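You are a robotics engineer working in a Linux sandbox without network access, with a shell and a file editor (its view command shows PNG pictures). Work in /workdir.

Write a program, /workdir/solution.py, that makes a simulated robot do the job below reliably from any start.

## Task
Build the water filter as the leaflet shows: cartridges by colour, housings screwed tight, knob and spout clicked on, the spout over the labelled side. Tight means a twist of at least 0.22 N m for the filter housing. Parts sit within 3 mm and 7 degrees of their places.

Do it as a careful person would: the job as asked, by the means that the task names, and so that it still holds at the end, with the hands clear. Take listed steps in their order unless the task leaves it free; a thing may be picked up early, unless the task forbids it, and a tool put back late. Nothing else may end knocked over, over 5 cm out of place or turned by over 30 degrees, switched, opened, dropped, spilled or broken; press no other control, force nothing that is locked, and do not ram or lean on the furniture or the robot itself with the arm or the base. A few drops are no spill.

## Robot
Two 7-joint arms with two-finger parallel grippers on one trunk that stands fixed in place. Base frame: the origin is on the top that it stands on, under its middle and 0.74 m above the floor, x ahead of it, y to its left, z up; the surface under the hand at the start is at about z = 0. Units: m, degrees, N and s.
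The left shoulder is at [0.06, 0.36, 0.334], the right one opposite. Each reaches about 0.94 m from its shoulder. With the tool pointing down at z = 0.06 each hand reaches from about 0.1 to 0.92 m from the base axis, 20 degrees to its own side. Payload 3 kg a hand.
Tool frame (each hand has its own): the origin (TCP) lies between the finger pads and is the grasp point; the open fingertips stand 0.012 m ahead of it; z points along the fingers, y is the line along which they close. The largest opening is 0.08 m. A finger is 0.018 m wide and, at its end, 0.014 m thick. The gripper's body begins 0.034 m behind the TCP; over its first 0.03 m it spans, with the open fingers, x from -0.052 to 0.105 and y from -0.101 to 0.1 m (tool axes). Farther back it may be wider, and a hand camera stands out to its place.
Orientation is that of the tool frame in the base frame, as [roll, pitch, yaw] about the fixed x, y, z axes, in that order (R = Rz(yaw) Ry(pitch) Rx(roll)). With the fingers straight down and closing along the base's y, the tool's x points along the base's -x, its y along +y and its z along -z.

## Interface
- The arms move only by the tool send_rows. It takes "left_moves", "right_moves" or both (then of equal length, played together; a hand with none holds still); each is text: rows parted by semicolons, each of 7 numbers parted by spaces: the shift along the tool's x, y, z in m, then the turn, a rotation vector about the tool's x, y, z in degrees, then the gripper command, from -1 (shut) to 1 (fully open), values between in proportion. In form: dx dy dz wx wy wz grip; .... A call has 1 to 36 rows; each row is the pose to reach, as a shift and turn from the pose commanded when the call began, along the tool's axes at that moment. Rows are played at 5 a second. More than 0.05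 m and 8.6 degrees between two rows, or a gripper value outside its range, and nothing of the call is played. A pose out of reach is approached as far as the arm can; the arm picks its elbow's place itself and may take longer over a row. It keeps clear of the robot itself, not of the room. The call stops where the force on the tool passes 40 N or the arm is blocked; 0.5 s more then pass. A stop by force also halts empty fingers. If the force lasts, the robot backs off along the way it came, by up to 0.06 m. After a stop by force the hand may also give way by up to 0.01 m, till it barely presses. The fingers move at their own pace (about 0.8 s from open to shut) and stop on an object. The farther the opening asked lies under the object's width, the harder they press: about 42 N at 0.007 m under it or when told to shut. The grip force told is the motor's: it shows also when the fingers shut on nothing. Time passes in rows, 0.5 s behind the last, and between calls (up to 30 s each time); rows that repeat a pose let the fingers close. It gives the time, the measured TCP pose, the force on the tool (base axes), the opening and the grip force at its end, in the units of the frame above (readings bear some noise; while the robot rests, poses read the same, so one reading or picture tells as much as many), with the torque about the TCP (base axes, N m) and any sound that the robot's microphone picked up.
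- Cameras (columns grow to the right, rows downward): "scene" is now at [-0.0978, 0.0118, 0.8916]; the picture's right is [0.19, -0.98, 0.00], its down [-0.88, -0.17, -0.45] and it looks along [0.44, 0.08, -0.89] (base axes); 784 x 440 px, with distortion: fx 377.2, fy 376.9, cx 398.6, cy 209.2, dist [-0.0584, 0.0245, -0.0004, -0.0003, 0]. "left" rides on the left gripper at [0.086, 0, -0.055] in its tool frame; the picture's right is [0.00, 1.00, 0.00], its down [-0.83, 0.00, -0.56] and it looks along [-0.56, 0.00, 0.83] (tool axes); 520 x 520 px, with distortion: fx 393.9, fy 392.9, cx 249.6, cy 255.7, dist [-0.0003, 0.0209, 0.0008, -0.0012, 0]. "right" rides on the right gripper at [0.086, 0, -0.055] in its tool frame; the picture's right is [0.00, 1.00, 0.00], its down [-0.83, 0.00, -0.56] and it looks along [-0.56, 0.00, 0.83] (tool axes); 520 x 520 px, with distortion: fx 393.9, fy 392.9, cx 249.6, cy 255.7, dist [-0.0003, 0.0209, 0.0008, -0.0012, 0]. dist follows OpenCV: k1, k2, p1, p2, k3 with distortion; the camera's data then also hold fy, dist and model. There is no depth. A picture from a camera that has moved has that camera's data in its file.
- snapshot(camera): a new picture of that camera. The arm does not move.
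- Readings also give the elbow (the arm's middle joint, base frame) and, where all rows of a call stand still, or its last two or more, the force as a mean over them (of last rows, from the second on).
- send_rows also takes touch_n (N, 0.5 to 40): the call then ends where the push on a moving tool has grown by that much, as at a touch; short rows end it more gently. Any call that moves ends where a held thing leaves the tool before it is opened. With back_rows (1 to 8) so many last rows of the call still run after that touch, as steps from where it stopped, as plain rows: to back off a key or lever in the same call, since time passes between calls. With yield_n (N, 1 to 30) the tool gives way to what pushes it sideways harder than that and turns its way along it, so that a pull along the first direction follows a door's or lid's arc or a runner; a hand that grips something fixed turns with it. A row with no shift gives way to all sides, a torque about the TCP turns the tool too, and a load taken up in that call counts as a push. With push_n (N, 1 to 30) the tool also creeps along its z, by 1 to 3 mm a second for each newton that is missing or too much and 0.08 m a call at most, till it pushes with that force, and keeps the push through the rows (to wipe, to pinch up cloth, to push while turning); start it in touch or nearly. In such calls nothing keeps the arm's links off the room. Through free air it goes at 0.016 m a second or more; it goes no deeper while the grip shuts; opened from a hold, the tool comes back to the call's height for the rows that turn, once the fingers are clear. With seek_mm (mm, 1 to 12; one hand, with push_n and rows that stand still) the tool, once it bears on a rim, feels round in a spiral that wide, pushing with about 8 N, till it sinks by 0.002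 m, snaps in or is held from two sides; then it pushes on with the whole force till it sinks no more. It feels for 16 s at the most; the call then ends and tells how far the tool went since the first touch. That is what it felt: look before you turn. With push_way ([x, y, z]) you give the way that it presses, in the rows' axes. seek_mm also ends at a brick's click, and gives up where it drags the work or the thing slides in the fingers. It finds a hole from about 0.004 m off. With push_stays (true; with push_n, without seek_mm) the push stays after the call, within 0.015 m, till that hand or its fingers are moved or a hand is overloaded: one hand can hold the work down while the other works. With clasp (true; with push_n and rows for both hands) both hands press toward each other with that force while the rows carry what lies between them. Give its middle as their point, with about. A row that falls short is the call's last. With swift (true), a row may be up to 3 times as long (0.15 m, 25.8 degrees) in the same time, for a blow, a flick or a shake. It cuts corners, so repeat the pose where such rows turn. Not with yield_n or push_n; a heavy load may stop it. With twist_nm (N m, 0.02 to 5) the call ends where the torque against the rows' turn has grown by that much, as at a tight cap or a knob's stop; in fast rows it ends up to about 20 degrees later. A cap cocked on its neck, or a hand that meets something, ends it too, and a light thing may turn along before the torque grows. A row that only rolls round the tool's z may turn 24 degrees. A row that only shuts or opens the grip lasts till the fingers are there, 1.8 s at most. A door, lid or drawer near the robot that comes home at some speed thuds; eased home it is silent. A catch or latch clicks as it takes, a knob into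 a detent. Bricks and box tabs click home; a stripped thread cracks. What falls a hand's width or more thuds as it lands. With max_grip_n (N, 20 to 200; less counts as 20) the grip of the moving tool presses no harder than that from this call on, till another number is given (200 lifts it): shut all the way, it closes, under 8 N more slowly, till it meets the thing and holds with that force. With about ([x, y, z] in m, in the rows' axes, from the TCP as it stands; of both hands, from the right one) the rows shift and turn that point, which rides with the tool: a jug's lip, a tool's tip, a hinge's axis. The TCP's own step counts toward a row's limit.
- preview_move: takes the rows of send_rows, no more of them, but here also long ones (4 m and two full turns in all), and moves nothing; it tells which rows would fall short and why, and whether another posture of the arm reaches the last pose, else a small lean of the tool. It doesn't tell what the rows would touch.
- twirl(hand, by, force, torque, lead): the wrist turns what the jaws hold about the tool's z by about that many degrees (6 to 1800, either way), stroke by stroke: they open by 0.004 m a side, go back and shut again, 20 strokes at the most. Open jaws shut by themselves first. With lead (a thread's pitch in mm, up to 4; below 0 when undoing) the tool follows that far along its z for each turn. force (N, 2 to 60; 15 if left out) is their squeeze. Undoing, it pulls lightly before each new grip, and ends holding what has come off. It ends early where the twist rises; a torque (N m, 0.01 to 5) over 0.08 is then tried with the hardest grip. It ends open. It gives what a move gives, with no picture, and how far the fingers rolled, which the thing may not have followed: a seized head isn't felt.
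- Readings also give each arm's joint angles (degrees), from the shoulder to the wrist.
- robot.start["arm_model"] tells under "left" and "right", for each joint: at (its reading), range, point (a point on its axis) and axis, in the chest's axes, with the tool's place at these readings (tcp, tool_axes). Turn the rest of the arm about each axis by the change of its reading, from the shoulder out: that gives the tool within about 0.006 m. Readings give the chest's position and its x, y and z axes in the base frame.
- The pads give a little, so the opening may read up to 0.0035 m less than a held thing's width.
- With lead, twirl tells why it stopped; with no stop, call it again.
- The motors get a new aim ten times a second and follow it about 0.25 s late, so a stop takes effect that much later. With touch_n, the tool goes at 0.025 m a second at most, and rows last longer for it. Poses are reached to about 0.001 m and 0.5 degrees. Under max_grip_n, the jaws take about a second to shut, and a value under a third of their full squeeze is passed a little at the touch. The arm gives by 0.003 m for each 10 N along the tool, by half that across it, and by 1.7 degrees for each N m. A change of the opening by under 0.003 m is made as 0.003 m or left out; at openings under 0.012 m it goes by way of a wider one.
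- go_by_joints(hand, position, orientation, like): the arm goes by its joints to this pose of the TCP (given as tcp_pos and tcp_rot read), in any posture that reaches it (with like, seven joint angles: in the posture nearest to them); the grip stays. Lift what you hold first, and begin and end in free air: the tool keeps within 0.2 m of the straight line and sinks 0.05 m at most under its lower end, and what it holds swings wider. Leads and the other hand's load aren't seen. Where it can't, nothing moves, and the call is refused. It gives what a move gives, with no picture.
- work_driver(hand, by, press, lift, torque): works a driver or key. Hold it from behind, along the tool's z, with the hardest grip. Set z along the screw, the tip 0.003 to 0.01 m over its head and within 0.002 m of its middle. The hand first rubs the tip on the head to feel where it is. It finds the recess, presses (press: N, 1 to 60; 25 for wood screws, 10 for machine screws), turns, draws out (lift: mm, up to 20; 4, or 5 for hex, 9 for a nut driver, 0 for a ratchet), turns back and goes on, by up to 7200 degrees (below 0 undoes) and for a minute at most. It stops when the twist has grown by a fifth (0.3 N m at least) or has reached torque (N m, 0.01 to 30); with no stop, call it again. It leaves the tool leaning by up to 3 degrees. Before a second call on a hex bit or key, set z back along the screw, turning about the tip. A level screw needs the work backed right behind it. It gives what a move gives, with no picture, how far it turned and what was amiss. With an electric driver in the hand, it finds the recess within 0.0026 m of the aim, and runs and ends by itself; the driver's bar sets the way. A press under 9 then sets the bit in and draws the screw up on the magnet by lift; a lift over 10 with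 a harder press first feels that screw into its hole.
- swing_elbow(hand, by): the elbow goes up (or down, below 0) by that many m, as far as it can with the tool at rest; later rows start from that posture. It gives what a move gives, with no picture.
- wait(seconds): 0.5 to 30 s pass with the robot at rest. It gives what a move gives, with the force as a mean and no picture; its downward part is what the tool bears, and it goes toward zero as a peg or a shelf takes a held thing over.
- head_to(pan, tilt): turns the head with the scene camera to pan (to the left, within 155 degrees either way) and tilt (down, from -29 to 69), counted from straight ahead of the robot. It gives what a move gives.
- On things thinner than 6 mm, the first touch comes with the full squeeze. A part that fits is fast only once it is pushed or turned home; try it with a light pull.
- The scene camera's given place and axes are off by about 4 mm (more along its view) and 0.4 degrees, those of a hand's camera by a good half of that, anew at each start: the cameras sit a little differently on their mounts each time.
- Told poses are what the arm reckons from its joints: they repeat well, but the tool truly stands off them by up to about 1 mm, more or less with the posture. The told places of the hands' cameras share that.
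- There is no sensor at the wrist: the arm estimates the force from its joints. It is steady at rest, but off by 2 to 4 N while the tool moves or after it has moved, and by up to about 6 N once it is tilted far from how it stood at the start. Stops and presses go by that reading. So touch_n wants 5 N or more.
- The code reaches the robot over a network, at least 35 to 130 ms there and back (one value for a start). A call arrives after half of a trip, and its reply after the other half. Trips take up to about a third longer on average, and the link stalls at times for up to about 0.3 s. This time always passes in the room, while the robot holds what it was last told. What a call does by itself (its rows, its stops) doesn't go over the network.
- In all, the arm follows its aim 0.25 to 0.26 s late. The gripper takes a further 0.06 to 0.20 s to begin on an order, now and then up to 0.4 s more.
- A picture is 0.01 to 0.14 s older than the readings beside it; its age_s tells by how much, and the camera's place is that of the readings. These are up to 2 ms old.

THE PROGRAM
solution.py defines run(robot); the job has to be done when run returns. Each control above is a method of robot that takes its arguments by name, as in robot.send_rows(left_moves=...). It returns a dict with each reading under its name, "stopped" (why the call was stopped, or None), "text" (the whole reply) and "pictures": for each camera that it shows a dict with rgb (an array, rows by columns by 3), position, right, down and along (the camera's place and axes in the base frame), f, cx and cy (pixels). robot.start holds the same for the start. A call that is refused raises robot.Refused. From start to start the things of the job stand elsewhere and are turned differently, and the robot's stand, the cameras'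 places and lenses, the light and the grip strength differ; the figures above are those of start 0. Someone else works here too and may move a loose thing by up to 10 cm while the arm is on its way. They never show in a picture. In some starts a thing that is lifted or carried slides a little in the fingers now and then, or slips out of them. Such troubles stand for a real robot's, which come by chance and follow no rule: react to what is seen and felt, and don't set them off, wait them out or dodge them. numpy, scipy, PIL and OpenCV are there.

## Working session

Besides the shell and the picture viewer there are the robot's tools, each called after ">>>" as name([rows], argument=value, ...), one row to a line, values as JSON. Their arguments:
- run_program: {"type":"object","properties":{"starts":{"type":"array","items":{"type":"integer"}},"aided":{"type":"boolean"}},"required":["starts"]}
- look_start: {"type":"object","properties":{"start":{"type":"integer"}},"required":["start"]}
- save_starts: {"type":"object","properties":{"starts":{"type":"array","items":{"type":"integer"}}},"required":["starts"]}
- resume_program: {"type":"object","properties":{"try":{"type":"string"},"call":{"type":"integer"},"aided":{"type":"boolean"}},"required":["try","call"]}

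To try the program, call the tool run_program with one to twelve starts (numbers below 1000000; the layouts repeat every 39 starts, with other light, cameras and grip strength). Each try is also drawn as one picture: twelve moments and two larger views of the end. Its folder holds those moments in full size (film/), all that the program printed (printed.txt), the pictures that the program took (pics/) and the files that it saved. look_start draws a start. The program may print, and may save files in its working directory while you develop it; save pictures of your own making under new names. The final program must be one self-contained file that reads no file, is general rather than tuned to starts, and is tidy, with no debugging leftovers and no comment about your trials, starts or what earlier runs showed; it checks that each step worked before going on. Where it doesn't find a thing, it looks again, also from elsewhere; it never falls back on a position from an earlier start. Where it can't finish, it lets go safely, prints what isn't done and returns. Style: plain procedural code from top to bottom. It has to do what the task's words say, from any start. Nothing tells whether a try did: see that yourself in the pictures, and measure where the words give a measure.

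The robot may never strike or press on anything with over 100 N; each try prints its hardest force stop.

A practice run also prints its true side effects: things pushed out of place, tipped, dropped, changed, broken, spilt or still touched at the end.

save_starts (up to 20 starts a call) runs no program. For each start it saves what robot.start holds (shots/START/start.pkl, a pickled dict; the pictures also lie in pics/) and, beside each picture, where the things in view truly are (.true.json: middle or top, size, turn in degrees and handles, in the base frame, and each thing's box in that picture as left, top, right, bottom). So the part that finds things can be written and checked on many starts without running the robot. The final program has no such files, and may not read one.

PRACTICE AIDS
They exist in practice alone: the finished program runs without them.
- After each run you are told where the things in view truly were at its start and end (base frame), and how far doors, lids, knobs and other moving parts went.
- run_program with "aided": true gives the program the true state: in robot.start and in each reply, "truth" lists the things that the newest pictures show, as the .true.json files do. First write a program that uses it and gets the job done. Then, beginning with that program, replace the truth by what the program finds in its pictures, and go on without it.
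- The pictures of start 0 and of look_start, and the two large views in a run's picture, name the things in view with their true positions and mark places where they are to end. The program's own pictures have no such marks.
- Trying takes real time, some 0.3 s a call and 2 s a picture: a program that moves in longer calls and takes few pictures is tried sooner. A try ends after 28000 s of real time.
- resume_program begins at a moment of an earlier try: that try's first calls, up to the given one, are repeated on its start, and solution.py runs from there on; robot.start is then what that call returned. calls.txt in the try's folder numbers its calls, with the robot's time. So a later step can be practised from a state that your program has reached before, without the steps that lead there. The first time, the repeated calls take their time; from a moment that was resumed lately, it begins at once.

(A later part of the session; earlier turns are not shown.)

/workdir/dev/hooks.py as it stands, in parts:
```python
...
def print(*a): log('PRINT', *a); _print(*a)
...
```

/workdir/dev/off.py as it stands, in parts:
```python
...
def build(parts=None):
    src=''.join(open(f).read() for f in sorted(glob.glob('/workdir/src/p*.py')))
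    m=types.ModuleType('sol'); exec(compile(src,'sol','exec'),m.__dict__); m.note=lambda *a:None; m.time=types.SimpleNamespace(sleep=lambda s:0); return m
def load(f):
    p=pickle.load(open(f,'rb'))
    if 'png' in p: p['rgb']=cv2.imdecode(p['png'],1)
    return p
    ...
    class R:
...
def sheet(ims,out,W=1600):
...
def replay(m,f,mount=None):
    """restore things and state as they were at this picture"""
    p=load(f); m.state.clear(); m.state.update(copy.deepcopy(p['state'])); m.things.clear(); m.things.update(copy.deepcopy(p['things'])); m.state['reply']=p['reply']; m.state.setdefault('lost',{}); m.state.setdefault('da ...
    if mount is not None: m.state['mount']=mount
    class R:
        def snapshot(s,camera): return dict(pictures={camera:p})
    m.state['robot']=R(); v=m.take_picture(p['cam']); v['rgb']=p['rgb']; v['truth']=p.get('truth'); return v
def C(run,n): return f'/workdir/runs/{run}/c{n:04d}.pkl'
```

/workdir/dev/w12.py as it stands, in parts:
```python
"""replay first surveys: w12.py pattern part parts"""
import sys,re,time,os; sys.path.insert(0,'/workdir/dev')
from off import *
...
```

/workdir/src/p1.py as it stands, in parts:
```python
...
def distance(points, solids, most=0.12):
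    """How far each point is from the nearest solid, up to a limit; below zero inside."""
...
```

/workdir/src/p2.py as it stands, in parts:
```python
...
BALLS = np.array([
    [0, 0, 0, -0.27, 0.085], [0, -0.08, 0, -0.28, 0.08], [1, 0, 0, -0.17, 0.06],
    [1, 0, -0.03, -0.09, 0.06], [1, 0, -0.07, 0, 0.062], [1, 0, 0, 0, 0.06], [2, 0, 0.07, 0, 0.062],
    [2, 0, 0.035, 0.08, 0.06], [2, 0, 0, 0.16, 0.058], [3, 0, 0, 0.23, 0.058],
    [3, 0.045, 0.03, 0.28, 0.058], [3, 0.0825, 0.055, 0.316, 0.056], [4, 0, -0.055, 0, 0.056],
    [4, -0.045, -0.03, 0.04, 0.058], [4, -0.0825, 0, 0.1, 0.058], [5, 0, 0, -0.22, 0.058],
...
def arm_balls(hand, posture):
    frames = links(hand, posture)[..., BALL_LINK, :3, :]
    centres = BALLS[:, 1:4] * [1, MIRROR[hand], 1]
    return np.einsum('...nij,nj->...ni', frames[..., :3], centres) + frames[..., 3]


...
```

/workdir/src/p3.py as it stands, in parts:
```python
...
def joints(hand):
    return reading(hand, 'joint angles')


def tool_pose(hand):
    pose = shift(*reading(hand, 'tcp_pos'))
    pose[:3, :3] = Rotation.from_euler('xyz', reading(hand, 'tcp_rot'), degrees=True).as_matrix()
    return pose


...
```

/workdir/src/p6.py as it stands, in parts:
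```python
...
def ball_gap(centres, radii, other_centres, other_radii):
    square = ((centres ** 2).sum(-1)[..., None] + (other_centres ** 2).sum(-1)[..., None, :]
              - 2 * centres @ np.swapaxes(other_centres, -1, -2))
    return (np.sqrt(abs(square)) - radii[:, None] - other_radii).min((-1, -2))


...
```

```bash
cd /workdir; grep -n -B14 -A3 "PRINT Trouble: the fingers met\|PRINT Trouble: the hand fell" runs/032_start202/log.txt | cut -c1-330
```

```text
241-358 t590 SITE right housing 1 cost 0.65 lean 0   [0.2189 0.0993 0.042 ] [ 78.  -5.  -7. 136.  -1.  49. -37.] 150.0 135.0
242-360 t593 fit base | 0.95 err[0.5 -0.2 -32.0] yaw -101.8/-102.0 tilt 0.0/0
243-367 t607 twist 285 sum 285 None z 0.1674 F [-0.8, -1.4, -1.6] M [-0.03, 0.2, 0.0] gap 0.0557 24.3 [ 73.   5.  -2. 140.   0.  35.  98.]
244-372 t616 twist 286 sum 571 None z 0.1660 F [0.1, -0.7, -0.7] M [-0.07, 0.24, 0.14] gap 0.0553 24.8 [ 68.   5.   3. 140.   0.  34.  98.]
245-377 t626 twist 285 sum 856 None z 0.1621 F [-0.4, -0.1, -1.0] M [-0.03, -0.1, 0.2] gap 0.0549 24.0 [ 64.   6.   6. 140.  -1.  34.  99.]
246-382 t634 twist 179 sum 1035 None z 0.1613 F [-2.3, -0.3, -1.4] M [-0.2, -0.03, -0.01] gap 0.0557 24.4 [ 56.   6.  15. 140.  -3.  34.  -6.]
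247-383 t634    >> send_rows ['stopped in row 25 (right hand): the torque grew by the amount asked; the commanded pose is now the measured one']
248-383 t640 twist 49 sum 1084 stopped in r z 0.1609 F [2.2, -1.2, -1.4] M [-0.2, 0.17, 0.1] gap 0.0557 24.3 [ 65.   6.   6. 140.  -2.  34.  42.]
249-384 t642 twist 0 sum 1084 more z 0.1609 F [2.1, -1.1, -1.9] M [0.05, 0.22, 0.67] gap 0.0557 24.5 [ 65.   6.   6. 140.  -2.  34.  44.]
250-387 t646 SITE right housing 2 cost 2.67 lean 90   [ 0.2224 -0.2036  0.0285] [  39.    8.  -29.  161. -156.  -27.   94.] 0.0 0.0
251-390 t652 fit housing 2 | 0.74 err[-0.4 -0.8 0.5] yaw -106.4/-107.0 tilt 90.0/90 | 0.40 err[-1.1 -3.3 0.5] yaw 73.0/-107.0 tilt 90.0/90
252-393 t655 fit housing 2 | 0.62 err[-0.5 -0.8 0.5] yaw -106.5/-107.0 tilt 90.0/90 | 0.37 err[-0.1 0.5 0.5] yaw 72.9/-107.0 tilt 90.0/90
253-395 t656    >> send_rows ["right hand out of reach, approached as far as the arm can: row 1 (row 1: the arm would meet the robot's body; short by 0.004 m and 0.0 degrees)"]
254-395 t657 down [0.6 0.3 50.4] z 0.0789 F [1.8, 0.4, -0.8] M [-0.03, 0.23, 0.02] gap 0.0707 0.1
255:395 t657 PRINT Trouble: the fingers met something over the housing 2
256-402 t666 fit base | 0.85 err[-1.1 -0.5 -32.0] yaw -102.4/-102.0 tilt 0.0/0
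257-402 t666 fit leaflet | 0.76 ?
258-402 t666 fit knob | 0.90 err[-0.3 -1.0 0.0] yaw 0.0/-176.0 tilt 0.0/0
--
276-412 t684 fit housing 2 | 0.64 err[-0.3 -0.7 2.1] yaw -107.0/-107.0 tilt 92.2/90 | 0.81 err[-1.5 -0.9 -1.0] yaw -106.6/-107.0 tilt 90.3/90
277-412 t684 fit housing 2 | 0.52 err[-0.6 -0.2 2.1] yaw 73.2/-107.0 tilt 87.8/90 | 0.56 err[-1.2 0.5 -0.5] yaw 73.0/-107.0 tilt 86.8/90
278-412 t684 fit housing 2 | 0.81 err[-1.5 -0.9 -1.0] yaw -106.6/-107.0 tilt 90.3/90 | 0.52 err[-0.6 -0.2 2.1] yaw 73.2/-107.0 tilt 87.8/90
279-412 t684 fit housing 2 | 0.64 err[-0.4 -0.8 2.3] yaw -106.8/-107.0 tilt 91.5/90 | 0.80 err[-1.5 -1.0 -1.0] yaw -106.6/-107.0 tilt 90.3/90
280-412 t684 fit housing 2 | 0.53 err[-0.5 -0.4 2.3] yaw 73.4/-107.0 tilt 88.5/90 | 0.56 err[-1.3 0.4 -1.1] yaw 73.2/-107.0 tilt 87.5/90
281-412 t684 fit housing 2 | 0.80 err[-1.5 -1.0 -1.0] yaw -106.6/-107.0 tilt 90.3/90 | 0.53 err[-0.5 -0.4 2.3] yaw 73.4/-107.0 tilt 88.5/90
282-412 t684 survey [] [('housing 2', [0.222, -0.204, 0.029], 90)]
283-413 t705 SITE right housing 2 cost 2.82 lean 90   [ 0.2223 -0.2037  0.0285] [  35.    8.  -25.  161. -157.  -27.   95.] 0.0 0.0
284-418 t713 fit housing 2 | 0.72 err[-0.3 -0.7 0.5] yaw -106.4/-107.0 tilt 90.0/90 | 0.77 err[-0.3 -0.6 0.0] yaw -106.5/-107.0 tilt 90.1/90
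285-418 t713 fit housing 2 | 0.37 err[0.1 0.4 0.5] yaw 72.8/-107.0 tilt 90.0/90 | 0.56 err[-0.3 -0.3 0.2] yaw 73.1/-107.0 tilt 86.6/90
286-418 t713 fit housing 2 | 0.72 err[-0.3 -0.7 0.5] yaw -106.4/-107.0 tilt 90.0/90 | 0.56 err[-0.3 -0.3 3.2] yaw 73.1/-107.0 tilt 86.6/90
287-420 t714    >> send_rows ["right hand out of reach, approached as far as the arm can: row 2 (row 2: the arm would meet the robot's body; short by 0.005 m and 0.0 degrees)"]
288-421 t715    >> send_rows ["right hand out of reach, approached as far as the arm can: row 1 (row 1: the arm would meet the robot's body; short by 0.004 m and 0.0 degrees)"]
289-422 t716    >> send_rows ["right hand out of reach, approached as far as the arm can: row 1 (row 1: the arm would meet the robot's body; short by 0.004 m and 0.0 degrees)"]
290:422 t717 PRINT Trouble: the hand fell short of its goal
291-429 t726 fit base | 0.85 err[-0.9 -0.3 -32.0] yaw -102.3/-102.0 tilt 0.0/0
292-429 t726 fit leaflet | 0.79 ?
293-429 t726 fit knob | 0.85 err[-0.3 -1.3 0.0] yaw 0.0/-176.0 tilt 0.0/0
294-429 t726 fit board | 0.70 ?
295-429 t726 fit spout | 0.59 err[-2.2 -1.6 -1.4] yaw -97.0/-4.0 tilt 2.4/3
296-429 t726 fit housing 2 | 0.82 err[-1.1 -1.0 0.5] yaw -106.4/-107.0 tilt 90.0/90 | 0.84 err[-1.3 -1.1 -0.2] yaw -106.2/-107.0 tilt 89.3/90
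297-429 t726 fit housing 2 | 0.57 err[-1.6 -2.6 0.5] yaw 73.8/-107.0 tilt 90.0/90 | 0.63 err[-2.0 -2.3 -1.5] yaw 73.8/-107.0 tilt 89.2/90
298-429 t726 fit housing 2 | 0.82 err[-1.1 -1.0 0.5] yaw -106.4/-107.0 tilt 90.0/90 | 0.57 err[-1.6 -2.6 0.5] yaw 73.8/-107.0 tilt 90.0/90
299-430 t729 SITE right housing 2 cost 2.69 lean 90   [ 0.2223 -0.2037  0.0285] [  39.    8.  -29.  161. -156.  -27.   93.] 0.0 0.0
300-434 t736 fit housing 2 | 0.69 err[-0.4 -0.7 0.5] yaw -106.5/-107.0 tilt 90.0/90 | 0.78 err[-0.4 -0.5 -0.1] yaw -106.5/-107.0 tilt 90.1/90
301-434 t736 fit housing 2 | 0.38 err[-0.1 0.5 0.5] yaw 72.9/-107.0 tilt 90.0/90 | 0.54 err[-0.4 -0.1 0.1] yaw 73.1/-107.0 tilt 86.6/90
302-434 t736 fit housing 2 | 0.78 err[-0.4 -0.5 -0.1] yaw -106.5/-107.0 tilt 90.1/90 | 0.54 err[-0.4 -0.1 3.1] yaw 73.1/-107.0 tilt 86.6/90
303-437 t739 fit housing 2 | 0.71 err[-0.3 -0.5 -0.1] yaw -106.5/-107.0 tilt 90.1/90 | 0.72 err[-0.3 -0.4 -0.2] yaw -106.5/-107.0 tilt 90.1/90
304-437 t739 fit housing 2 | 0.37 err[0.1 0.8 -0.1] yaw 72.9/-107.0 tilt 89.9/90 | 0.46 err[-0.3 -0.0 -0.3] yaw 73.1/-107.0 tilt 86.9/90
305-437 t739 fit housing 2 | 0.71 err[-0.3 -0.5 -0.1] yaw -106.5/-107.0 tilt 90.1/90 | 0.46 err[-0.3 -0.0 2.7] yaw 73.1/-107.0 tilt 86.9/90
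306-439 t741    >> send_rows ["right hand out of reach, approached as far as the arm can: row 1 (row 1: the arm would meet the robot's body; short by 0.004 m and 0.0 degrees)"]
307-439 t742 down [-0.6 0.2 48.7] z 0.0766 F [2.7, -1.2, -2.7] M [0.05, 0.28, 0.04] gap 0.0707 0.1
308:439 t742 PRINT Trouble: the fingers met something over the housing 2
309-446 t750 fit base | 0.84 err[-1.0 -0.4 -32.0] yaw -102.4/-102.0 tilt 0.0/0
310-446 t750 fit leaflet | 0.78 ?
311-446 t750 fit knob | 0.89 err[-0.5 -1.1 0.0] yaw 0.0/-176.0 tilt 0.0/0
```

```bash
cd /workdir; grep -h "out of reach" runs/0[12]*/log.txt runs/03*/log.txt | sed 's/.*as far as the arm can: //' | sed 's/row [0-9]*//g; s/short by.*//' | sort | uniq -c | sort -rn | head; grep -l "robot's body" runs/*/log.txt; sed -n '/^446 t750 fit housing 2/,$p' runs/032_start202/log.txt | grep "SITE\|PRINT\|>>" | head -12 | cut -c1-200
cat > dev/w13.py <<'E'
import sys; sys.path.insert(0,'/workdir/dev')
from off import *
m=build(); v=replay(m,C('032_start202',393))
q=m.joints('right'); print(q, m.tool_pose('right')[:3,3], m.tool_pose('right')[:3,:3])
balls=m.arm_balls('right',q); R=m.BALL_RADIUS; L=m.BALL_LINK
out=[]
for i in np.flatnonzero(L>4):
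    for j in np.flatnonzero(L<4):
        out.append((np.linalg.norm(balls[i]-balls[j])-R[i]-R[j],i,L[i],j,L[j],m.BALLS[i],m.BALLS[j]))
for o in sorted(out,key=lambda o:o[0])[:8]: print(o)
print(m.distance(balls,m.STAND)-R)
E
OMP_NUM_THREADS=1 python3 dev/w13.py
```

```text
     12  (: joint 5, 7 at its end (1 is at the shoulder); 
      6  (: the arm would meet the robot's body; 
      6  (: the arm would meet the other arm; 
runs/025_start4/log.txt
runs/032_start202/log.txt
[  55.1   16.5  -49.1  163.1 -138.2  -27.1   70.7] [ 0.2012 -0.2799  0.0792] [[-0.274  -0.9273 -0.2552]
 [-0.9617  0.2656  0.0674]
 [ 0.0052  0.2639 -0.9645]]
(np.float64(0.030056941043023214), np.int64(33), np.int64(7), np.int64(0), np.int64(0), array([ 7.   ,  0.   ,  0.048, -0.012,  0.026]), array([ 0.   ,  0.   ,  0.   , -0.27 ,  0.085]))
(np.float64(0.036602808311591184), np.int64(26), np.int64(7), np.int64(2), np.int64(1), array([ 7.   ,  0.   ,  0.077, -0.06 ,  0.032]), array([ 1.  ,  0.  ,  0.  , -0.17,  0.06]))
(np.float64(0.041132676036376006), np.int64(31), np.int64(7), np.int64(0), np.int64(0), array([ 7.   ,  0.093,  0.   , -0.065,  0.028]), array([ 0.   ,  0.   ,  0.   , -0.27 ,  0.085]))
(np.float64(0.04182231852686706), np.int64(26), np.int64(7), np.int64(0), np.int64(0), array([ 7.   ,  0.   ,  0.077, -0.06 ,  0.032]), array([ 0.   ,  0.   ,  0.   , -0.27 ,  0.085]))
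(np.float64(0.046477937546317044), np.int64(31), np.int64(7), np.int64(2), np.int64(1), array([ 7.   ,  0.093,  0.   , -0.065,  0.028]), array([ 1.  ,  0.  ,  0.  , -0.17,  0.06]))
(np.float64(0.04840900074704732), np.int64(24), np.int64(7), np.int64(3), np.int64(1), array([ 7.   ,  0.   ,  0.075, -0.11 ,  0.03 ]), array([ 1.  ,  0.  , -0.03, -0.09,  0.06]))
(np.float64(0.051008242753515315), np.int64(18), np.int64(5), np.int64(4), np.int64(1), array([ 5.  ,  0.  ,  0.08, -0.06,  0.04]), array([ 1.   ,  0.   , -0.07 ,  0.   ,  0.062]))
(np.float64(0.05195888138790247), np.int64(24), np.int64(7), np.int64(2), np.int64(1), array([ 7.   ,  0.   ,  0.075, -0.11 ,  0.03 ]), array([ 1.  ,  0.  ,  0.  , -0.17,  0.06]))
[-0.051  -0.056   0.06    0.06    0.058   0.06    0.058   0.06    0.062   0.062   0.062   0.064   0.064   0.062   0.062   0.062   0.075   0.08    0.08    0.065   0.065   0.07    0.07    0.073   0.09    0.09    0.088
  0.088   0.086   0.086   0.092   0.092   0.102   0.0574  0.094   0.076 ]
```

```bash
cd /workdir; grep -B6 -A2 "robot's body" runs/025_start4/log.txt | cut -c1-260; cat dev/t15.py; cat dev/t19.py
cat > dev/w14.py <<'E'
import sys; sys.path.insert(0,'/workdir/dev')
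from off import *
m=build(); R=m.BALL_RADIUS; L=m.BALL_LINK; out=[]
for f in sorted(glob.glob('/workdir/runs/0[23]*/c*.pkl')):
    p=pickle.load(open(f,'rb'))
    if p.get('cam') not in ('left','right') or 'reply' not in p: continue
    h=p['cam']; q=np.array(p['reply'][h+'_joint angles']); b=m.arm_balls(h,q)
    g=[m.ball_gap(b[L>4],R[L>4],b[s],R[s]) for s in (L==0,L==1,L==2)]
    out.append((min(g),np.round(g,3),f[14:],h,q.round(),p['reply'][h+'_tcp_pos']))
for o in sorted(out,key=lambda o:o[0])[:30]: print(*o[1:])
E
OMP_NUM_THREADS=1 python3 dev/w14.py
```

```text
85 t160 grip right ring 1 z 0.0326 F [1.5, 3.3, 1.5] M [-0.34, 0.28, 0.15] gap 0.0051 19.8
86 t163 SITE right ring 1 cost 0.25 lean 0 [ 0.3011 -0.1469  0.037 ] [ 38. -28.  -0. 164.  -0.  44. -42.] 0.0 0.0
97 t177 PRINT DROP 95 ring 1 over [ 0.3   -0.151  0.154] ([0.303, -0.153, 0.051], 25, -50.0)
98 t180 SITE right beige cartridge cost 2.22 lean 25 [0.2008 0.2293 0.    ] [  57.    9.   19.  129.  -28.   20. -140.] 0.0 0.0
102 t187 fit beige cartridge | 0.53 err[0.3 0.8 0.0] yaw 0.0/-81.0 tilt 0.0/0
105 t190 fit beige cartridge | 0.69 err[0.7 0.6 0.0] yaw 0.0/-81.0 tilt 0.0/0
107 t192    >> send_rows ["right hand out of reach, approached as far as the arm can: row 9 (row 9: the arm would meet the robot's body; short by 0.005 m and 0.0 degrees)"]
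107 t194 down [0.5 0.2 12.5] z 0.1125 F [-1.3, 2.3, 3.4] M [-0.36, 0.02, 0.13] gap 0.0531 0.1
107 t194 PRINT Trouble the fingers met something over the beige cartridge
import os,sys,time,json; sys.path.insert(0,'dev')
from off import *
m=build(); S,turn=m.shift,m.turn
def truth(s):
    T=[]
    for c in ('scene','left','right'):
        for t in json.load(open(f'shots/{s}/pics/000_{c}.true.json'))['things']:
            if not any(u['name']==t['name'] and u['centre']==t['centre'] for u in T): T.append(t)
    return T
def setup(s,flip):
    reset(m); m.state['whim']=0; m.state['daring']=int(os.environ.get('DARE',0)); st=pickle.load(open(f'shots/{s}/start.pkl','rb')); v=view(m,dict(st['pictures']['scene'],reply=st),'scene'); m.hide(v,v['robot'])
    m.state['table']=m.table_limits([v]); n={}; Y=json.load(open('dev/yaws.json'))[str(s)]
    add=lambda name,kind,T,on=None: m.things.__setitem__(name,dict(kind=kind,pose=T,on=on))
    for t in truth(s):
        N=t['name']; P=S(*t['centre'][:2])
        def num(k): n[k]=n.get(k,0)+1; return f'{k} {n[k]}'
        if 'leaflet' in N: add('leaflet','leaflet',P@turn(2,t['yaw']+90))
        elif 'filter base' in N: add('base','base',P@turn(2,t['yaw']))
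        elif 'ribbed parts board' in N: add('board','board',P@turn(2,t['yaw'])); add('spout','spout',P@turn(2,t['yaw'])@m.HOLDERS['board']@turn(1,3),'board')
        elif 'sealing ring' in N: add(num('ring'),'ring',P@S(z=0.02),'board')
        elif 'cartridge' in N: add({'sed':'beige','car':'black','min':'blue'}[N[:3]]+' cartridge','cartridge',P)
        elif 'valve knob' in N: add('knob','knob',P)
        elif 'filter housing' in N: add(num('housing'),'housing',P@turn(2,t['yaw']+flip+Y.pop(0))@m.lying('housing')[0] if t['tilt']>45 else P)
    m.state['reply']={h+'_joint angles':m.OVERHEAD.copy() for h in m.HANDS}
legs=[]
def travel(h,q):
    o=m.OTHER[h]
    P=m.parked(o,m.tool_at(h,q)[:3,3])
    if abs(m.joints(o)-P).max()>5:
        legs.append(len(m.route(o,P))); m.state['reply'][o+'_joint angles']=P
    legs.append(len(m.route(h,q))); m.state['reply'][h+'_joint angles']=q
def lean(hold): return round(np.degrees(np.arctan2(hold[0,2],-hold[2,2])))
def job(names,place):
    out=''
    for k in range(3):
        s=m.picking_site(names,place)
        if s['cost']==np.inf: print('[NO PICK]',end=' '); name=names[0]; break
        name,h,hold=s['name'],s['hand'],s['hold']; names=[name]; out+=h[0]+(str(lean(hold)) if lean(hold) else '')+'A'*bool(s['aside'].any())
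        travel(h,s['above']); m.state['load']=dict(hand=h,name=name,hold=hold); m.things[name]['on']=None
        s=m.fitting_site(h,name,place,hold)
        if s['cost']<np.inf: travel(h,s['above']); out+='(%.1f)'%s['cost']; break
        s=m.resting_site(h,name,hold,place,True)
        if s['cost']==np.inf: s=m.resting_site(h,name,hold,place,False)
        travel(h,s['above']); m.things[name]['pose']=s['pose']; m.state['load']=None; out+='>' if m.tilt_of(s['pose'])<1 else '_'
    m.state['load']=None; m.things[name].update(pose=m.things['base']['pose']@place,on='base')
    if 'housing' in name:
        s=m.screwing_site(name)
        if s['cost']==np.inf: out+='[NO SCREW]'
        else: travel(s['hand'],s['above']); out+='*'+s['hand'][0]+'%d'%(s['back']+s['ahead'])+('T' if lean(s['hold']) else '')
    print(out,end=' ')
if __name__=='__main__':
  for s in map(int,sys.argv[2:]):
    setup(s,int(sys.argv[1])); t0=time.time(); print(s,end=': '); legs.clear()
    free=lambda k:sorted([n for n,t in m.things.items() if t['kind']==k and t['on']!='base'],key=lambda n:m.tilt_of(m.things[n]['pose']))
    try:
        for x in m.NECKS: job(free('ring'),S(x,0,0.036))
        print('|',end=' ')
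        for x,c in zip(m.NECKS,m.COLOURS): job([c+' cartridge'],S(x,0,0.037))
        print('|',end=' ')
        for x in m.NECKS: job(free('housing'),S(x,0,0.042))
        print('|',end=' ')
        job(['knob'],S(m.STEM,0,0.045)); job(['spout'],S(m.SOCKET,0,0.042)@turn(2,-90))
    except m.Trouble as e: print('TROUBLE',e,end='')
    print('legs',len(legs),sum(legs),'t',round(time.time()-t0),flush=True)
"""Monte-Carlo of drop outcomes: t19.py kind n [seed]"""
import sys; sys.path.insert(0,'dev')
from t15 import *
kind=sys.argv[1]; N=int(sys.argv[2]); first=int(sys.argv[3]) if len(sys.argv)>3 else 0
def case(i):
    R=np.random.default_rng(i); setup(i%39,0); k=R.integers(3); B=m.things['base']['pose']
    order=[(f'ring {j+1}',S(m.NECKS[j],0,.037)) for j in range(3)]+[(c+' cartridge',S(x,0,.037)) for c,x in zip(m.COLOURS,m.NECKS)]+[(f'housing {j+1}',S(m.NECKS[j],0,.042)) for j in range(3)]+[('knob',S(m.STEM,0,.045)),('spout',S(m.SOCKET,0,.042)@turn(2,-90))]
    at={'ring':k,'cartridge':3+k,'housing':6+k,'knob':9,'spout':10}[kind]
    for n,p in order[:at]: m.things[n].update(pose=B@p,on='base')
    name,place=order[at]; a=m.middle_of(name); b=(B@place)[:3,3]; solids=m.surroundings(name)[1:]+m.STAND+[m.rod(0.06,(0,0.3),0.06,y) for y in (-.36,.36)]
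    gap=lambda P: m.distance(m.apply(P,m.SKINS[kind]),solids).min()
    while True:
        c=a+(b-a)*R.random()+R.normal(0,0.04,3); yaw=R.uniform(0,360)
        st={'ring':np.eye(4),'knob':np.eye(4),'spout':m.STANCES['spout'][R.integers(2)][0]}.get(kind)
        P=S(*c[:2])@turn(2,yaw)@(st if st is not None else m.lying(kind)[0])
        if gap(P)>0.0005: break
    if st is None:
        d=turn(2,yaw)[:3,1]*0.002
        for _ in range(int(R.exponential(50))):
            if gap(S(*d)@P)<0.0005 or not(0.0<P[0,3] and m.state['table'][1]+.05<P[1,3]<m.state['table'][2]-.05): break
            P=S(*d)@P
    m.things[name].update(pose=P,on=None); m.state['lost'][name]=P[:2,3]
    near=min(m.all_but(name),key=lambda o:m.distance(m.apply(P,m.SKINS[kind]),m.solids_of([o])).min())
    return name,place,near,gap(P)
def draw(name):
    im=np.full((330,420,3),255,np.uint8); px=lambda p:np.c_[210-p[:,1]*350,290-p[:,0]*350].astype(int)
    for o,t in m.things.items():
        for q in px(m.skin(m.solids_of([o]),0.006)): cv2.circle(im,tuple(map(int,q)),1,(0,0,255) if o==name else (200,200,200) if o=='leaflet' else (0,150,200) if t['kind'] in('board','base') else (90,90,90),-1)
    for y in (-.36,.36): cv2.circle(im,tuple(map(int,px(np.array([[0.06,y]]))[0])),21,(0,0,0),1)
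    cv2.circle(im,(210,290),17,(0,0,0),1); return im
def chain(name,place):
    out=''; names=[n for n in m.things if m.kind_of(n)==kind and m.things[n]['on']!='base'] if kind=='housing' else [name]
    for k in range(7):
        s=m.picking_site(names,place)
        if s is m.NO_SITE and kind=='cartridge':
            for c,x in zip(m.COLOURS,m.NECKS):
                n=c+' cartridge'
                if n!=name and m.things[n]['on']!='base' and m.picking_site([n],S(x,0,.037)) is not m.NO_SITE: m.things[n].update(pose=m.things['base']['pose']@S(x,0,.037),on='base'); out+='L'
            s=m.picking_site(names,place)
        if s is m.NO_SITE:
            s=m.shoving_site(names,place) if kind!='spout' else s
            if s is m.NO_SITE: return False,out+'!'
            m.things[s['name']]['pose']=s['shoved']; out+='S'; continue
        n,h,hold=s['name'],s['hand'],s['hold']; out+=h[0]+str([x is hold for x in m.HOLDS[kind]].index(True))
        if m.fitting_site(h,n,place,hold) is not m.NO_SITE:
            if n==name: return True,out
            m.things[n].update(pose=m.things['base']['pose']@place,on='base'); names.remove(n); place=S(0.085)@place
            if place[0,3]>0.04: return True,out
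            continue
        s=m.first_site(m.resting_site(h,n,hold,place,u) for u in (True,False))
        if s is m.NO_SITE: return False,out+'?'
        m.things[n]['pose']=s['pose']@turn(1,3*('holder' in s)); out+='>' if m.tilt_of(s['pose'])<1 else '_'
    return False,out
if __name__=='__main__':
    bad=[]; ims=[]; t0=time.time(); L=[]
    for i in (range(first,first+N) if N else map(int,sys.argv[3:])):
        name,place,near,g=case(i); im=draw(name); ok,out=chain(name,place)
        if not ok: bad.append(f'{i}:{out}'); cv2.putText(im,f'{i} {out}',(5,15),0,.5,(0,0,0)); ims.append(im)
        elif len(out)>7 or 'S' in out: L.append(f'{i}:{out}')
    print(kind,len(bad),'of',N,' '.join(bad),'t',round(time.time()-t0),'| ok:',' '.join(L))
    if ims: sheet(ims[:16],f'/tmp/{kind}.png',1680)Traceback (most recent call last):
  File "/workdir/dev/w14.py", line 7, in <module>
    h=p['cam']; q=np.array(p['reply'][h+'_joint angles']); b=m.arm_balls(h,q)
                           ~~~~~~~~~~^^^^^^^^^^^^^^^^^^^
KeyError: 'left_joint angles'
```

```bash
cd /workdir; sed -i "s/or 'reply' not in p: continue/or 'left_joint angles' not in p.get('reply',{}): continue/" dev/w14.py; OMP_NUM_THREADS=1 python3 dev/w14.py; grep -B8 -A2 "other arm\|at its end" runs/0[23]*/log.txt | grep "SITE\|>>" | cut -c1-250 | head -30
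```

```text
[0.089 0.069 0.027] 022_start41/c0069.pkl right [-115.   17.  113.  160.  147.  -31.  -79.] [0.2704, -0.4128, 0.143]
[0.172 0.029 0.072] 022_start40/c0013.pkl left [ 74. -74. -54. 171. -53.  80. -48.] [0.2937, 0.248, 0.2403]
[0.029 0.037 0.097] 032_start202/c0437.pkl right [  39.   13.  -32.  162. -147.  -24.   82.] [0.2001, -0.2793, 0.0772]
[0.03  0.037 0.094] 032_start202/c0393.pkl right [  55.   16.  -49.  163. -138.  -27.   71.] [0.2012, -0.2799, 0.0792]
[0.032 0.039 0.101] 032_start202/c0464.pkl right [  29.   16.  -22.  159. -149.  -27.   83.] [0.2002, -0.2796, 0.0779]
[0.093 0.077 0.033] 022_start41/c0062.pkl right [-115.   18.  113.  161.  147.  -31.  -86.] [0.2708, -0.4126, 0.1435]
[0.161 0.033 0.08 ] 022_start48/c0122.pkl left [ 53. -32. -63. 169. -49.  38.   7.] [0.3695, 0.341, 0.1469]
[0.105 0.034 0.085] 026_start62/c0422.pkl left [  97.  -32.  -45.  167.  129.  -24. -143.] [0.2616, 0.1866, 0.175]
[0.035 0.035 0.089] 032_start202/c0434.pkl right [  39.    8.  -29.  162. -156.  -27.   93.] [0.1991, -0.2811, 0.1005]
[0.16  0.035 0.081] 022_start44/c0205.pkl left [ 80. -31. -63. 168. -49.  37. -57.] [0.3336, 0.2037, 0.1465]
[0.035 0.058 0.08 ] 026_start66/c0377.pkl right [-19.   1.   2. 169.  30.  55.  28.] [0.2372, -0.3522, 0.0786]
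[0.036 0.035 0.089] 032_start202/c0390.pkl right [  38.    8.  -28.  162. -156.  -26.   94.] [0.1995, -0.2805, 0.0995]
[0.036 0.036 0.087] 032_start202/c0461.pkl right [  35.    8.  -25.  161. -157.  -27.   95.] [0.1994, -0.2809, 0.0998]
[0.036 0.036 0.083] 032_start202/c0418.pkl right [  32.    8.  -21.  161. -158.  -27.   96.] [0.1994, -0.2803, 0.1004]
[0.108 0.036 0.084] 026_start62/c0409.pkl left [ 100.  -32.  -46.  167.  125.  -25. -138.] [0.264, 0.1848, 0.1755]
[0.038 0.044 0.105] 026_start62/c0313.pkl right [  58.   14.  -20.  159. -142.  -24.   94.] [0.1497, -0.1849, 0.0784]
[0.095 0.067 0.039] 028_start80/c0111.pkl right [-119.   15.  115.  160.  152.  -29. -112.] [0.2715, -0.4136, 0.1434]
[0.066 0.042 0.085] 026_start62/c0414.pkl left [  76.   -5.  -25.  167.  136.    3. -146.] [0.2623, 0.1841, 0.0947]
[0.066 0.042 0.085] 026_start62/c0412.pkl left [  76.   -5.  -25.  167.  136.    3. -146.] [0.2622, 0.184, 0.0944]
[0.051 0.043 0.106] 026_start62/c0310.pkl right [  62.   10.  -22.  158. -149.  -28.  103.] [0.1514, -0.1843, 0.1]
[0.144 0.101 0.043] 030_start108/c0246.pkl right [-46.  61.  90. 167. 161.  52. -53.] [0.1986, 0.0572, 0.2612]
[0.089 0.063 0.044] 028_start80/c0099.pkl right [-104.   15.  107.  158.  150.  -29. -118.] [0.2837, -0.3915, 0.1383]
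[0.146 0.104 0.045] 030_start108/c0239.pkl right [-45.  63.  89. 167. 161.  51. -54.] [0.1993, 0.0594, 0.2612]
[0.147 0.104 0.045] 022_start49/c0219.pkl left [-45.  62.  90. 166. 162.  51. -53.] [0.201, -0.059, 0.2604]
[0.09  0.065 0.045] 028_start80/c0109.pkl right [-103.   17.  106.  159.  147.  -30. -115.] [0.2861, -0.3921, 0.1383]
[0.146 0.105 0.046] 022_start49/c0211.pkl left [-45.  63.  88. 166. 161.  51. -55.] [0.1996, -0.0598, 0.2595]
[0.046 0.079 0.081] 030_start110/c0331.pkl right [ 52.   1.  -2. 168. -26.  55.  -7.] [0.2108, -0.2615, 0.0785]
[0.133 0.082 0.047] 026_start58/c0175.pkl left [ -8. -47.  61. 170.  35.  71. -36.] [0.226, 0.2274, 0.1684]
[0.133 0.082 0.047] 026_start58/c0177.pkl left [ -9. -47.  60. 170.  34.  71. -36.] [0.2271, 0.2286, 0.1685]
[0.07  0.048 0.068] 022_start44/c0135.pkl left [ 36. -18.  -0. 170.   4.  73.   2.] [0.1735, 0.2645, 0.15]
runs/022_start44/log.txt-395 t646    >> send_rows ['stopped in row 26 (left hand): the torque grew by the amount asked; the commanded pose is now the measured one']
runs/022_start44/log.txt-403 t664 SITE left housing 3 cost 0.95 lean -90 [ 0.2736 -0.4009  0.0285] [ 72.  60.  12.  38. -11.  82. -79.] 0.0 0.0
runs/022_start44/log.txt:409 t672    >> send_rows ['left hand out of reach, approached as far as the arm can: row 3 (row 3: the arm would meet the other arm; short by 0.015 m and 0.0 degrees)']
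runs/022_start44/log.txt:410 t675    >> send_rows ['left hand out of reach, approached as far as the arm can: row 1 (row 1: the arm would meet the other arm; short by 0.015 m and 0.0 degrees)']
runs/022_start44/log.txt:411 t676    >> send_rows ['left hand out of reach, approached as far as the arm can: row 1 (row 1: the arm would meet the other arm; short by 0.015 m and 0.0 degrees)']
runs/022_start44/log.txt-419 t689 SITE left housing 3 cost 1.01 lean -90 [ 0.2736 -0.4009  0.0285] [ 72.  60.  12.  38. -11.  82. -79.] 0.0 0.0
runs/022_start44/log.txt:425 t696    >> send_rows ['the left forearm leant on something, up to 39 N', 'stopped in row 2 (right hand): the arm was blocked (upper arm on the other arm); the commanded pose is now the measured one']
runs/022_start44/log.txt-426 t698    >> send_rows ['the left forearm leant on something, up to 7 N']
runs/022_start44/log.txt-433 t709 SITE left housing 3 cost 1.09 lean -90 [ 0.2737 -0.401   0.0285] [ 72.  60.  12.  38. -11.  82. -79.] 0.0 0.0
runs/022_start44/log.txt:439 t718    >> send_rows ['left hand out of reach, approached as far as the arm can: row 3 (row 3: the arm would meet the other arm; short by 0.015 m and 0.0 degrees)']
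runs/022_start44/log.txt:440 t721    >> send_rows ['left hand out of reach, approached as far as the arm can: row 1 (row 1: the arm would meet the other arm; short by 0.015 m and 0.0 degrees)']
runs/022_start44/log.txt:441 t722    >> send_rows ['left hand out of reach, approached as far as the arm can: row 1 (row 1: the arm would meet the other arm; short by 0.015 m and 0.0 degrees)']
runs/027_start67/log.txt-517 t947 SITE left knob cost 0.54 lean 160 [0.4304 0.2839 0.022 ] [   8.  -19.   -3.  155.   25.   49. -115.] 0.0 0.0
runs/027_start67/log.txt:522 t951    >> send_rows ['left hand out of reach, approached as far as the arm can: row 10 (row 10: joint 5, 7 at its end (1 is at the shoulder); short by 0.002 m and 7.0 degrees)']
runs/027_start67/log.txt:523 t958    >> send_rows ['left hand out of reach, approached as far as the arm can: row 1 (row 1: joint 5, 7 at its end (1 is at the shoulder); short by 0.001 m and 6.0 degrees)']
runs/027_start67/log.txt:524 t958    >> send_rows ['left hand out of reach, approached as far as the arm can: row 1 (row 1: joint 5, 7 at its end (1 is at the shoulder); short by 0.001 m and 6.0 degrees)']
runs/027_start67/log.txt-533 t977 SITE left knob cost 0.92 lean 160 [0.4288 0.2824 0.019 ] [ -4. -24.  11. 162.  43.  39. -99.] 0.0 0.0
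runs/027_start67/log.txt:540 t987    >> send_rows ['left hand out of reach, approached as far as the arm can: row 9 (row 9: joint 5, 7 at its end (1 is at the shoulder); short by 0.002 m and 8.0 degrees)']
runs/027_start67/log.txt:541 t992    >> send_rows ['left hand out of reach, approached as far as the arm can: row 1 (row 1: joint 5, 7 at its end (1 is at the shoulder); short by 0.001 m and 5.0 degrees)']
runs/027_start67/log.txt:542 t992    >> send_rows ['left hand out of reach, approached as far as the arm can: row 1 (row 1: joint 5, 7 at its end (1 is at the shoulder); short by 0.001 m and 5.0 degrees)']
runs/027_start67/log.txt-630 t1174 SITE left knob cost 0.97 lean 160 [0.4287 0.2825 0.0184] [ 15. -26.  -6. 165.  30.  31. -78.] 0.0 0.0
runs/027_start67/log.txt:637 t1183    >> send_rows ['left hand out of reach, approached as far as the arm can: row 9 (row 9: joint 5, 7 at its end (1 is at the shoulder); short by 0.003 m and 7.0 degrees)']
runs/027_start67/log.txt:638 t1187    >> send_rows ['left hand out of reach, approached as far as the arm can: row 1 (row 1: joint 5, 7 at its end (1 is at the shoulder); short by 0.001 m and 5.0 degrees)']
runs/027_start67/log.txt:639 t1188    >> send_rows ['left hand out of reach, approached as far as the arm can: row 1 (row 1: joint 5, 7 at its end (1 is at the shoulder); short by 0.001 m and 5.0 degrees)']
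runs/027_start67/log.txt-648 t1206 SITE left knob cost 1.22 lean 160 [0.4289 0.283  0.0191] [ 12. -26.  -4. 165.  35.  30. -83.] 0.0 0.0
runs/027_start67/log.txt:655 t1215    >> send_rows ['left hand out of reach, approached as far as the arm can: row 9 (row 9: joint 5, 7 at its end (1 is at the shoulder); short by 0.002 m and 6.0 degrees)']
runs/027_start67/log.txt:656 t1219    >> send_rows ['left hand out of reach, approached as far as the arm can: row 1 (row 1: joint 5, 7 at its end (1 is at the shoulder); short by 0.001 m and 5.0 degrees)']
runs/027_start67/log.txt:657 t1220    >> send_rows ['left hand out of reach, approached as far as the arm can: row 1 (row 1: joint 5, 7 at its end (1 is at the shoulder); short by 0.001 m and 5.0 degrees)']
```

```bash
cd /workdir; ls runs/031_start208/pics | grep png | tail -70 | tr '\n' ' '; cat dev/x5.py; cat dev/x3.py
```

```text
372_right.png 375_right.png 382_right.png 391_right.png 394_right.png 402_right.png 405_right.png 414_right.png 447_left.png 450_left.png 459_left.png 468_right.png 471_right.png 479_right.png 482_right.png 490_right.png 523_left.png 526_left.png 535_left.png 543_left.png 544_right.png 545_scene.png 548_left.png 550_left.png 553_right.png 555_right.png 559_left.png 562_left.png 570_left.png 578_left.png 581_left.png 588_left.png 592_left.png 600_left.png 631_left.png 634_left.png 642_left.png 645_left.png 659_left.png 672_left.png 673_right.png 674_scene.png 677_left.png 679_left.png 682_right.png 684_right.png 687_right.png 690_right.png 693_right.png 702_right.png 715_left.png 718_left.png 719_right.png 720_scene.png 723_left.png 725_left.png 728_right.png 730_right.png 733_left.png 734_right.png 735_scene.png 736_left.png 737_right.png 738_scene.png 739_left.png 740_right.png 741_scene.png 742_left.png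 743_right.png 744_scene.png 
# ---- probe: knob and spout dropped at random
R4 = {}
def seed(): return R4.setdefault('R', np.random.default_rng(int(state['robot'].start['pictures']['scene']['f'] * 1e4)))
def once(key):
    if key in R4: return False
    R4[key] = 1; return True
KP = shift(STEM, 0, 0.045)
def t_knob():
    if once('knob'):
        take(['knob'], KP); h = state['load']['hand']
        slide(h, tool_pose(h) @ turn(Y, seed().choice([-1, 1]) * 25)); let_go(); call('wait', seconds=1); lose('knob'); survey()
    install(['knob'], KP)
def t_spout():
    if once('spout'):
        take(['spout'], shift(SOCKET, 0, 0.042) @ turn(Z, -90)); h = state['load']['hand']
        slide(h, shift(*seed().normal(0, 0.02, 2) - [0.04, 0], -0.02) @ tool_pose(h)); let_go(); call('wait', seconds=1); lose('spout'); survey()
    install(['spout'], shift(SOCKET, 0, 0.042) @ turn(Z, -90))
_persist = persist
def persist(*a):
    if not _persist(*a):
        log('GAVE UP'); 
        if state['load']: let_go()
    return True
STEPS[1:] = [('knob', t_knob), ('spout', t_spout)]

# ---- stress: drop loads at random moments; no screwing
DROP = {'n': {}, 'left': None}
_play, _swing, _pick, _screw = play, swing, pick, screw
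CHANCE = {'ring': 0.45, 'cartridge': 0.45, 'housing': 0.3, 'knob': 0.8, 'spout': 0.9}
def drop(hand, way):
    """open the fingers while moving by `way` (base frame) a row"""
    load = state['load']; t = tool_pose(hand); v = way @ t[:3, :3]
    g = min(1, (load['gap'] + 0.016) / 0.04 - 1)
    rows = ';'.join(' '.join('%.4f' % x for x in (*(v * k), 0, 0, 0, g)) for k in (1, 2, 3, 3))
    call('send_rows', **{hand + '_moves': rows}); call('wait', seconds=1)
    log('DROPPED', load['name'], middle_of(load['name']).round(3)); DROP['left'] = None
    things[load['name']]['pose'] = tool_pose(hand) @ load['hold']
    state.update(load=None, shaken=True); lose(load['name']); state['grip'][hand] = -1
    call('send_rows', **{hand + '_moves': '0 0 0 0 0 0 -1'})
    raise Trouble('test drop of ' + load['name'])
def pick(site):
    R = DROP.setdefault('R', np.random.default_rng(int(state['robot'].start['pictures']['scene']['f'] * 1e4)))
    name = site['name']; DROP['left'] = None
    if DROP['n'].get(name, 0) < 1 + (kind_of(name) in ('knob', 'spout')) and R.random() < CHANCE[kind_of(name)] / (1 + DROP['n'].get(name, 0)):
        DROP['left'] = (R.choice(['lift', 'swing', 'swing', 'down', 'down']), R.random())
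    _pick(site)
def due(hand, when):
    load = state['load']
    if load and load['hand'] == hand and DROP['left'] and DROP['left'][0] == when:
        DROP['n'][load['name']] = DROP['n'].get(load['name'], 0) + 1; part = DROP['left'][1]; DROP['left'] = None
        return part + 1e-9
_rise, _come_down = rise, come_down
def rise(hand):
    part = due(hand, 'lift')
    if part:
        slide(hand, shift(z=part * max(state['ceiling'][hand] - tool_pose(hand)[Z, 3] - 0.03, 0)) @ tool_pose(hand), 0.1); drop(hand, np.array([0, 0, 0.01]))
    _rise(hand)
def swing(hand, posture):
    part = due(hand, 'swing')
    if part:
        a = joints(hand); q = a + (posture - a) * (0.1 + 0.8 * part)
        if abs(q - a).max() > 3: _swing(hand, q)
        w = tool_at(hand, q + (posture - a) * 0.02)[:3, 3] - tool_at(hand, q)[:3, 3]; w[Z] = max(w[Z], 0)
        drop(hand, w / (length(w) + 1e-9) * 0.008)
    _swing(hand, posture)
def come_down(hand, goal, height, tip=np.zeros(3)):
    part = due(hand, 'down')
    if part:
        _come_down(hand, goal, height + part * max(tool_pose(hand)[Z, 3] - goal[Z, 3] - height, 0), tip); drop(hand, np.zeros(3))
    _come_down(hand, goal, height, tip)
def screw(name): pass
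_survey = survey
```

```bash
cd /workdir; mkdir -p view; python3 - <<'E'
import sys; sys.path.insert(0,'dev')
from off import *
ims=[cv2.imread(f'runs/031_start208/pics/{n}.png') for n in ('659_left','672_left','673_right','687_right','690_right','693_right','702_right','715_left','718_left')]
sheet(ims,'view/a.png',1560)
E
sed -n 615,692p runs/031_start208/calls.txt | awk '{printf "%s:%s ", $1,$4}'
```

```text
615:send_rows 616:send_rows 617:go_by_joints 618:go_by_joints 619:snapshot 620:snapshot 621:snapshot 622:go_by_joints 623:go_by_joints 624:snapshot 625:go_by_joints 626:snapshot 627:go_by_joints 628:go_by_joints 629:snapshot 630:go_by_joints 631:snapshot 632:send_rows 633:go_by_joints 634:snapshot 635:send_rows 636:go_by_joints 637:snapshot 638:send_rows 639:send_rows 640:snapshot 641:send_rows 642:send_rows 643:send_rows 644:send_rows 645:send_rows 646:go_by_joints 647:go_by_joints 648:snapshot 649:send_rows 650:send_rows 651:send_rows 652:send_rows 653:send_rows 654:send_rows 655:send_rows 656:send_rows 657:send_rows 658:go_by_joints 659:go_by_joints 660:go_by_joints 661:snapshot 662:go_by_joints 663:go_by_joints 664:snapshot 665:snapshot 666:snapshot 667:go_by_joints 668:go_by_joints 669:snapshot 670:go_by_joints 671:snapshot 672:go_by_joints 673:go_by_joints 674:snapshot 675:go_by_joints 676:snapshot 677:go_by_joints 678:go_by_joints 679:snapshot 680:snapshot 681:snapshot 682:snapshot 683:snapshot 684:snapshot 685:snapshot 686:snapshot 687:snapshot 688:snapshot 689:snapshot 690:snapshot 691:go_by_joints 692:go_by_joints 
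```

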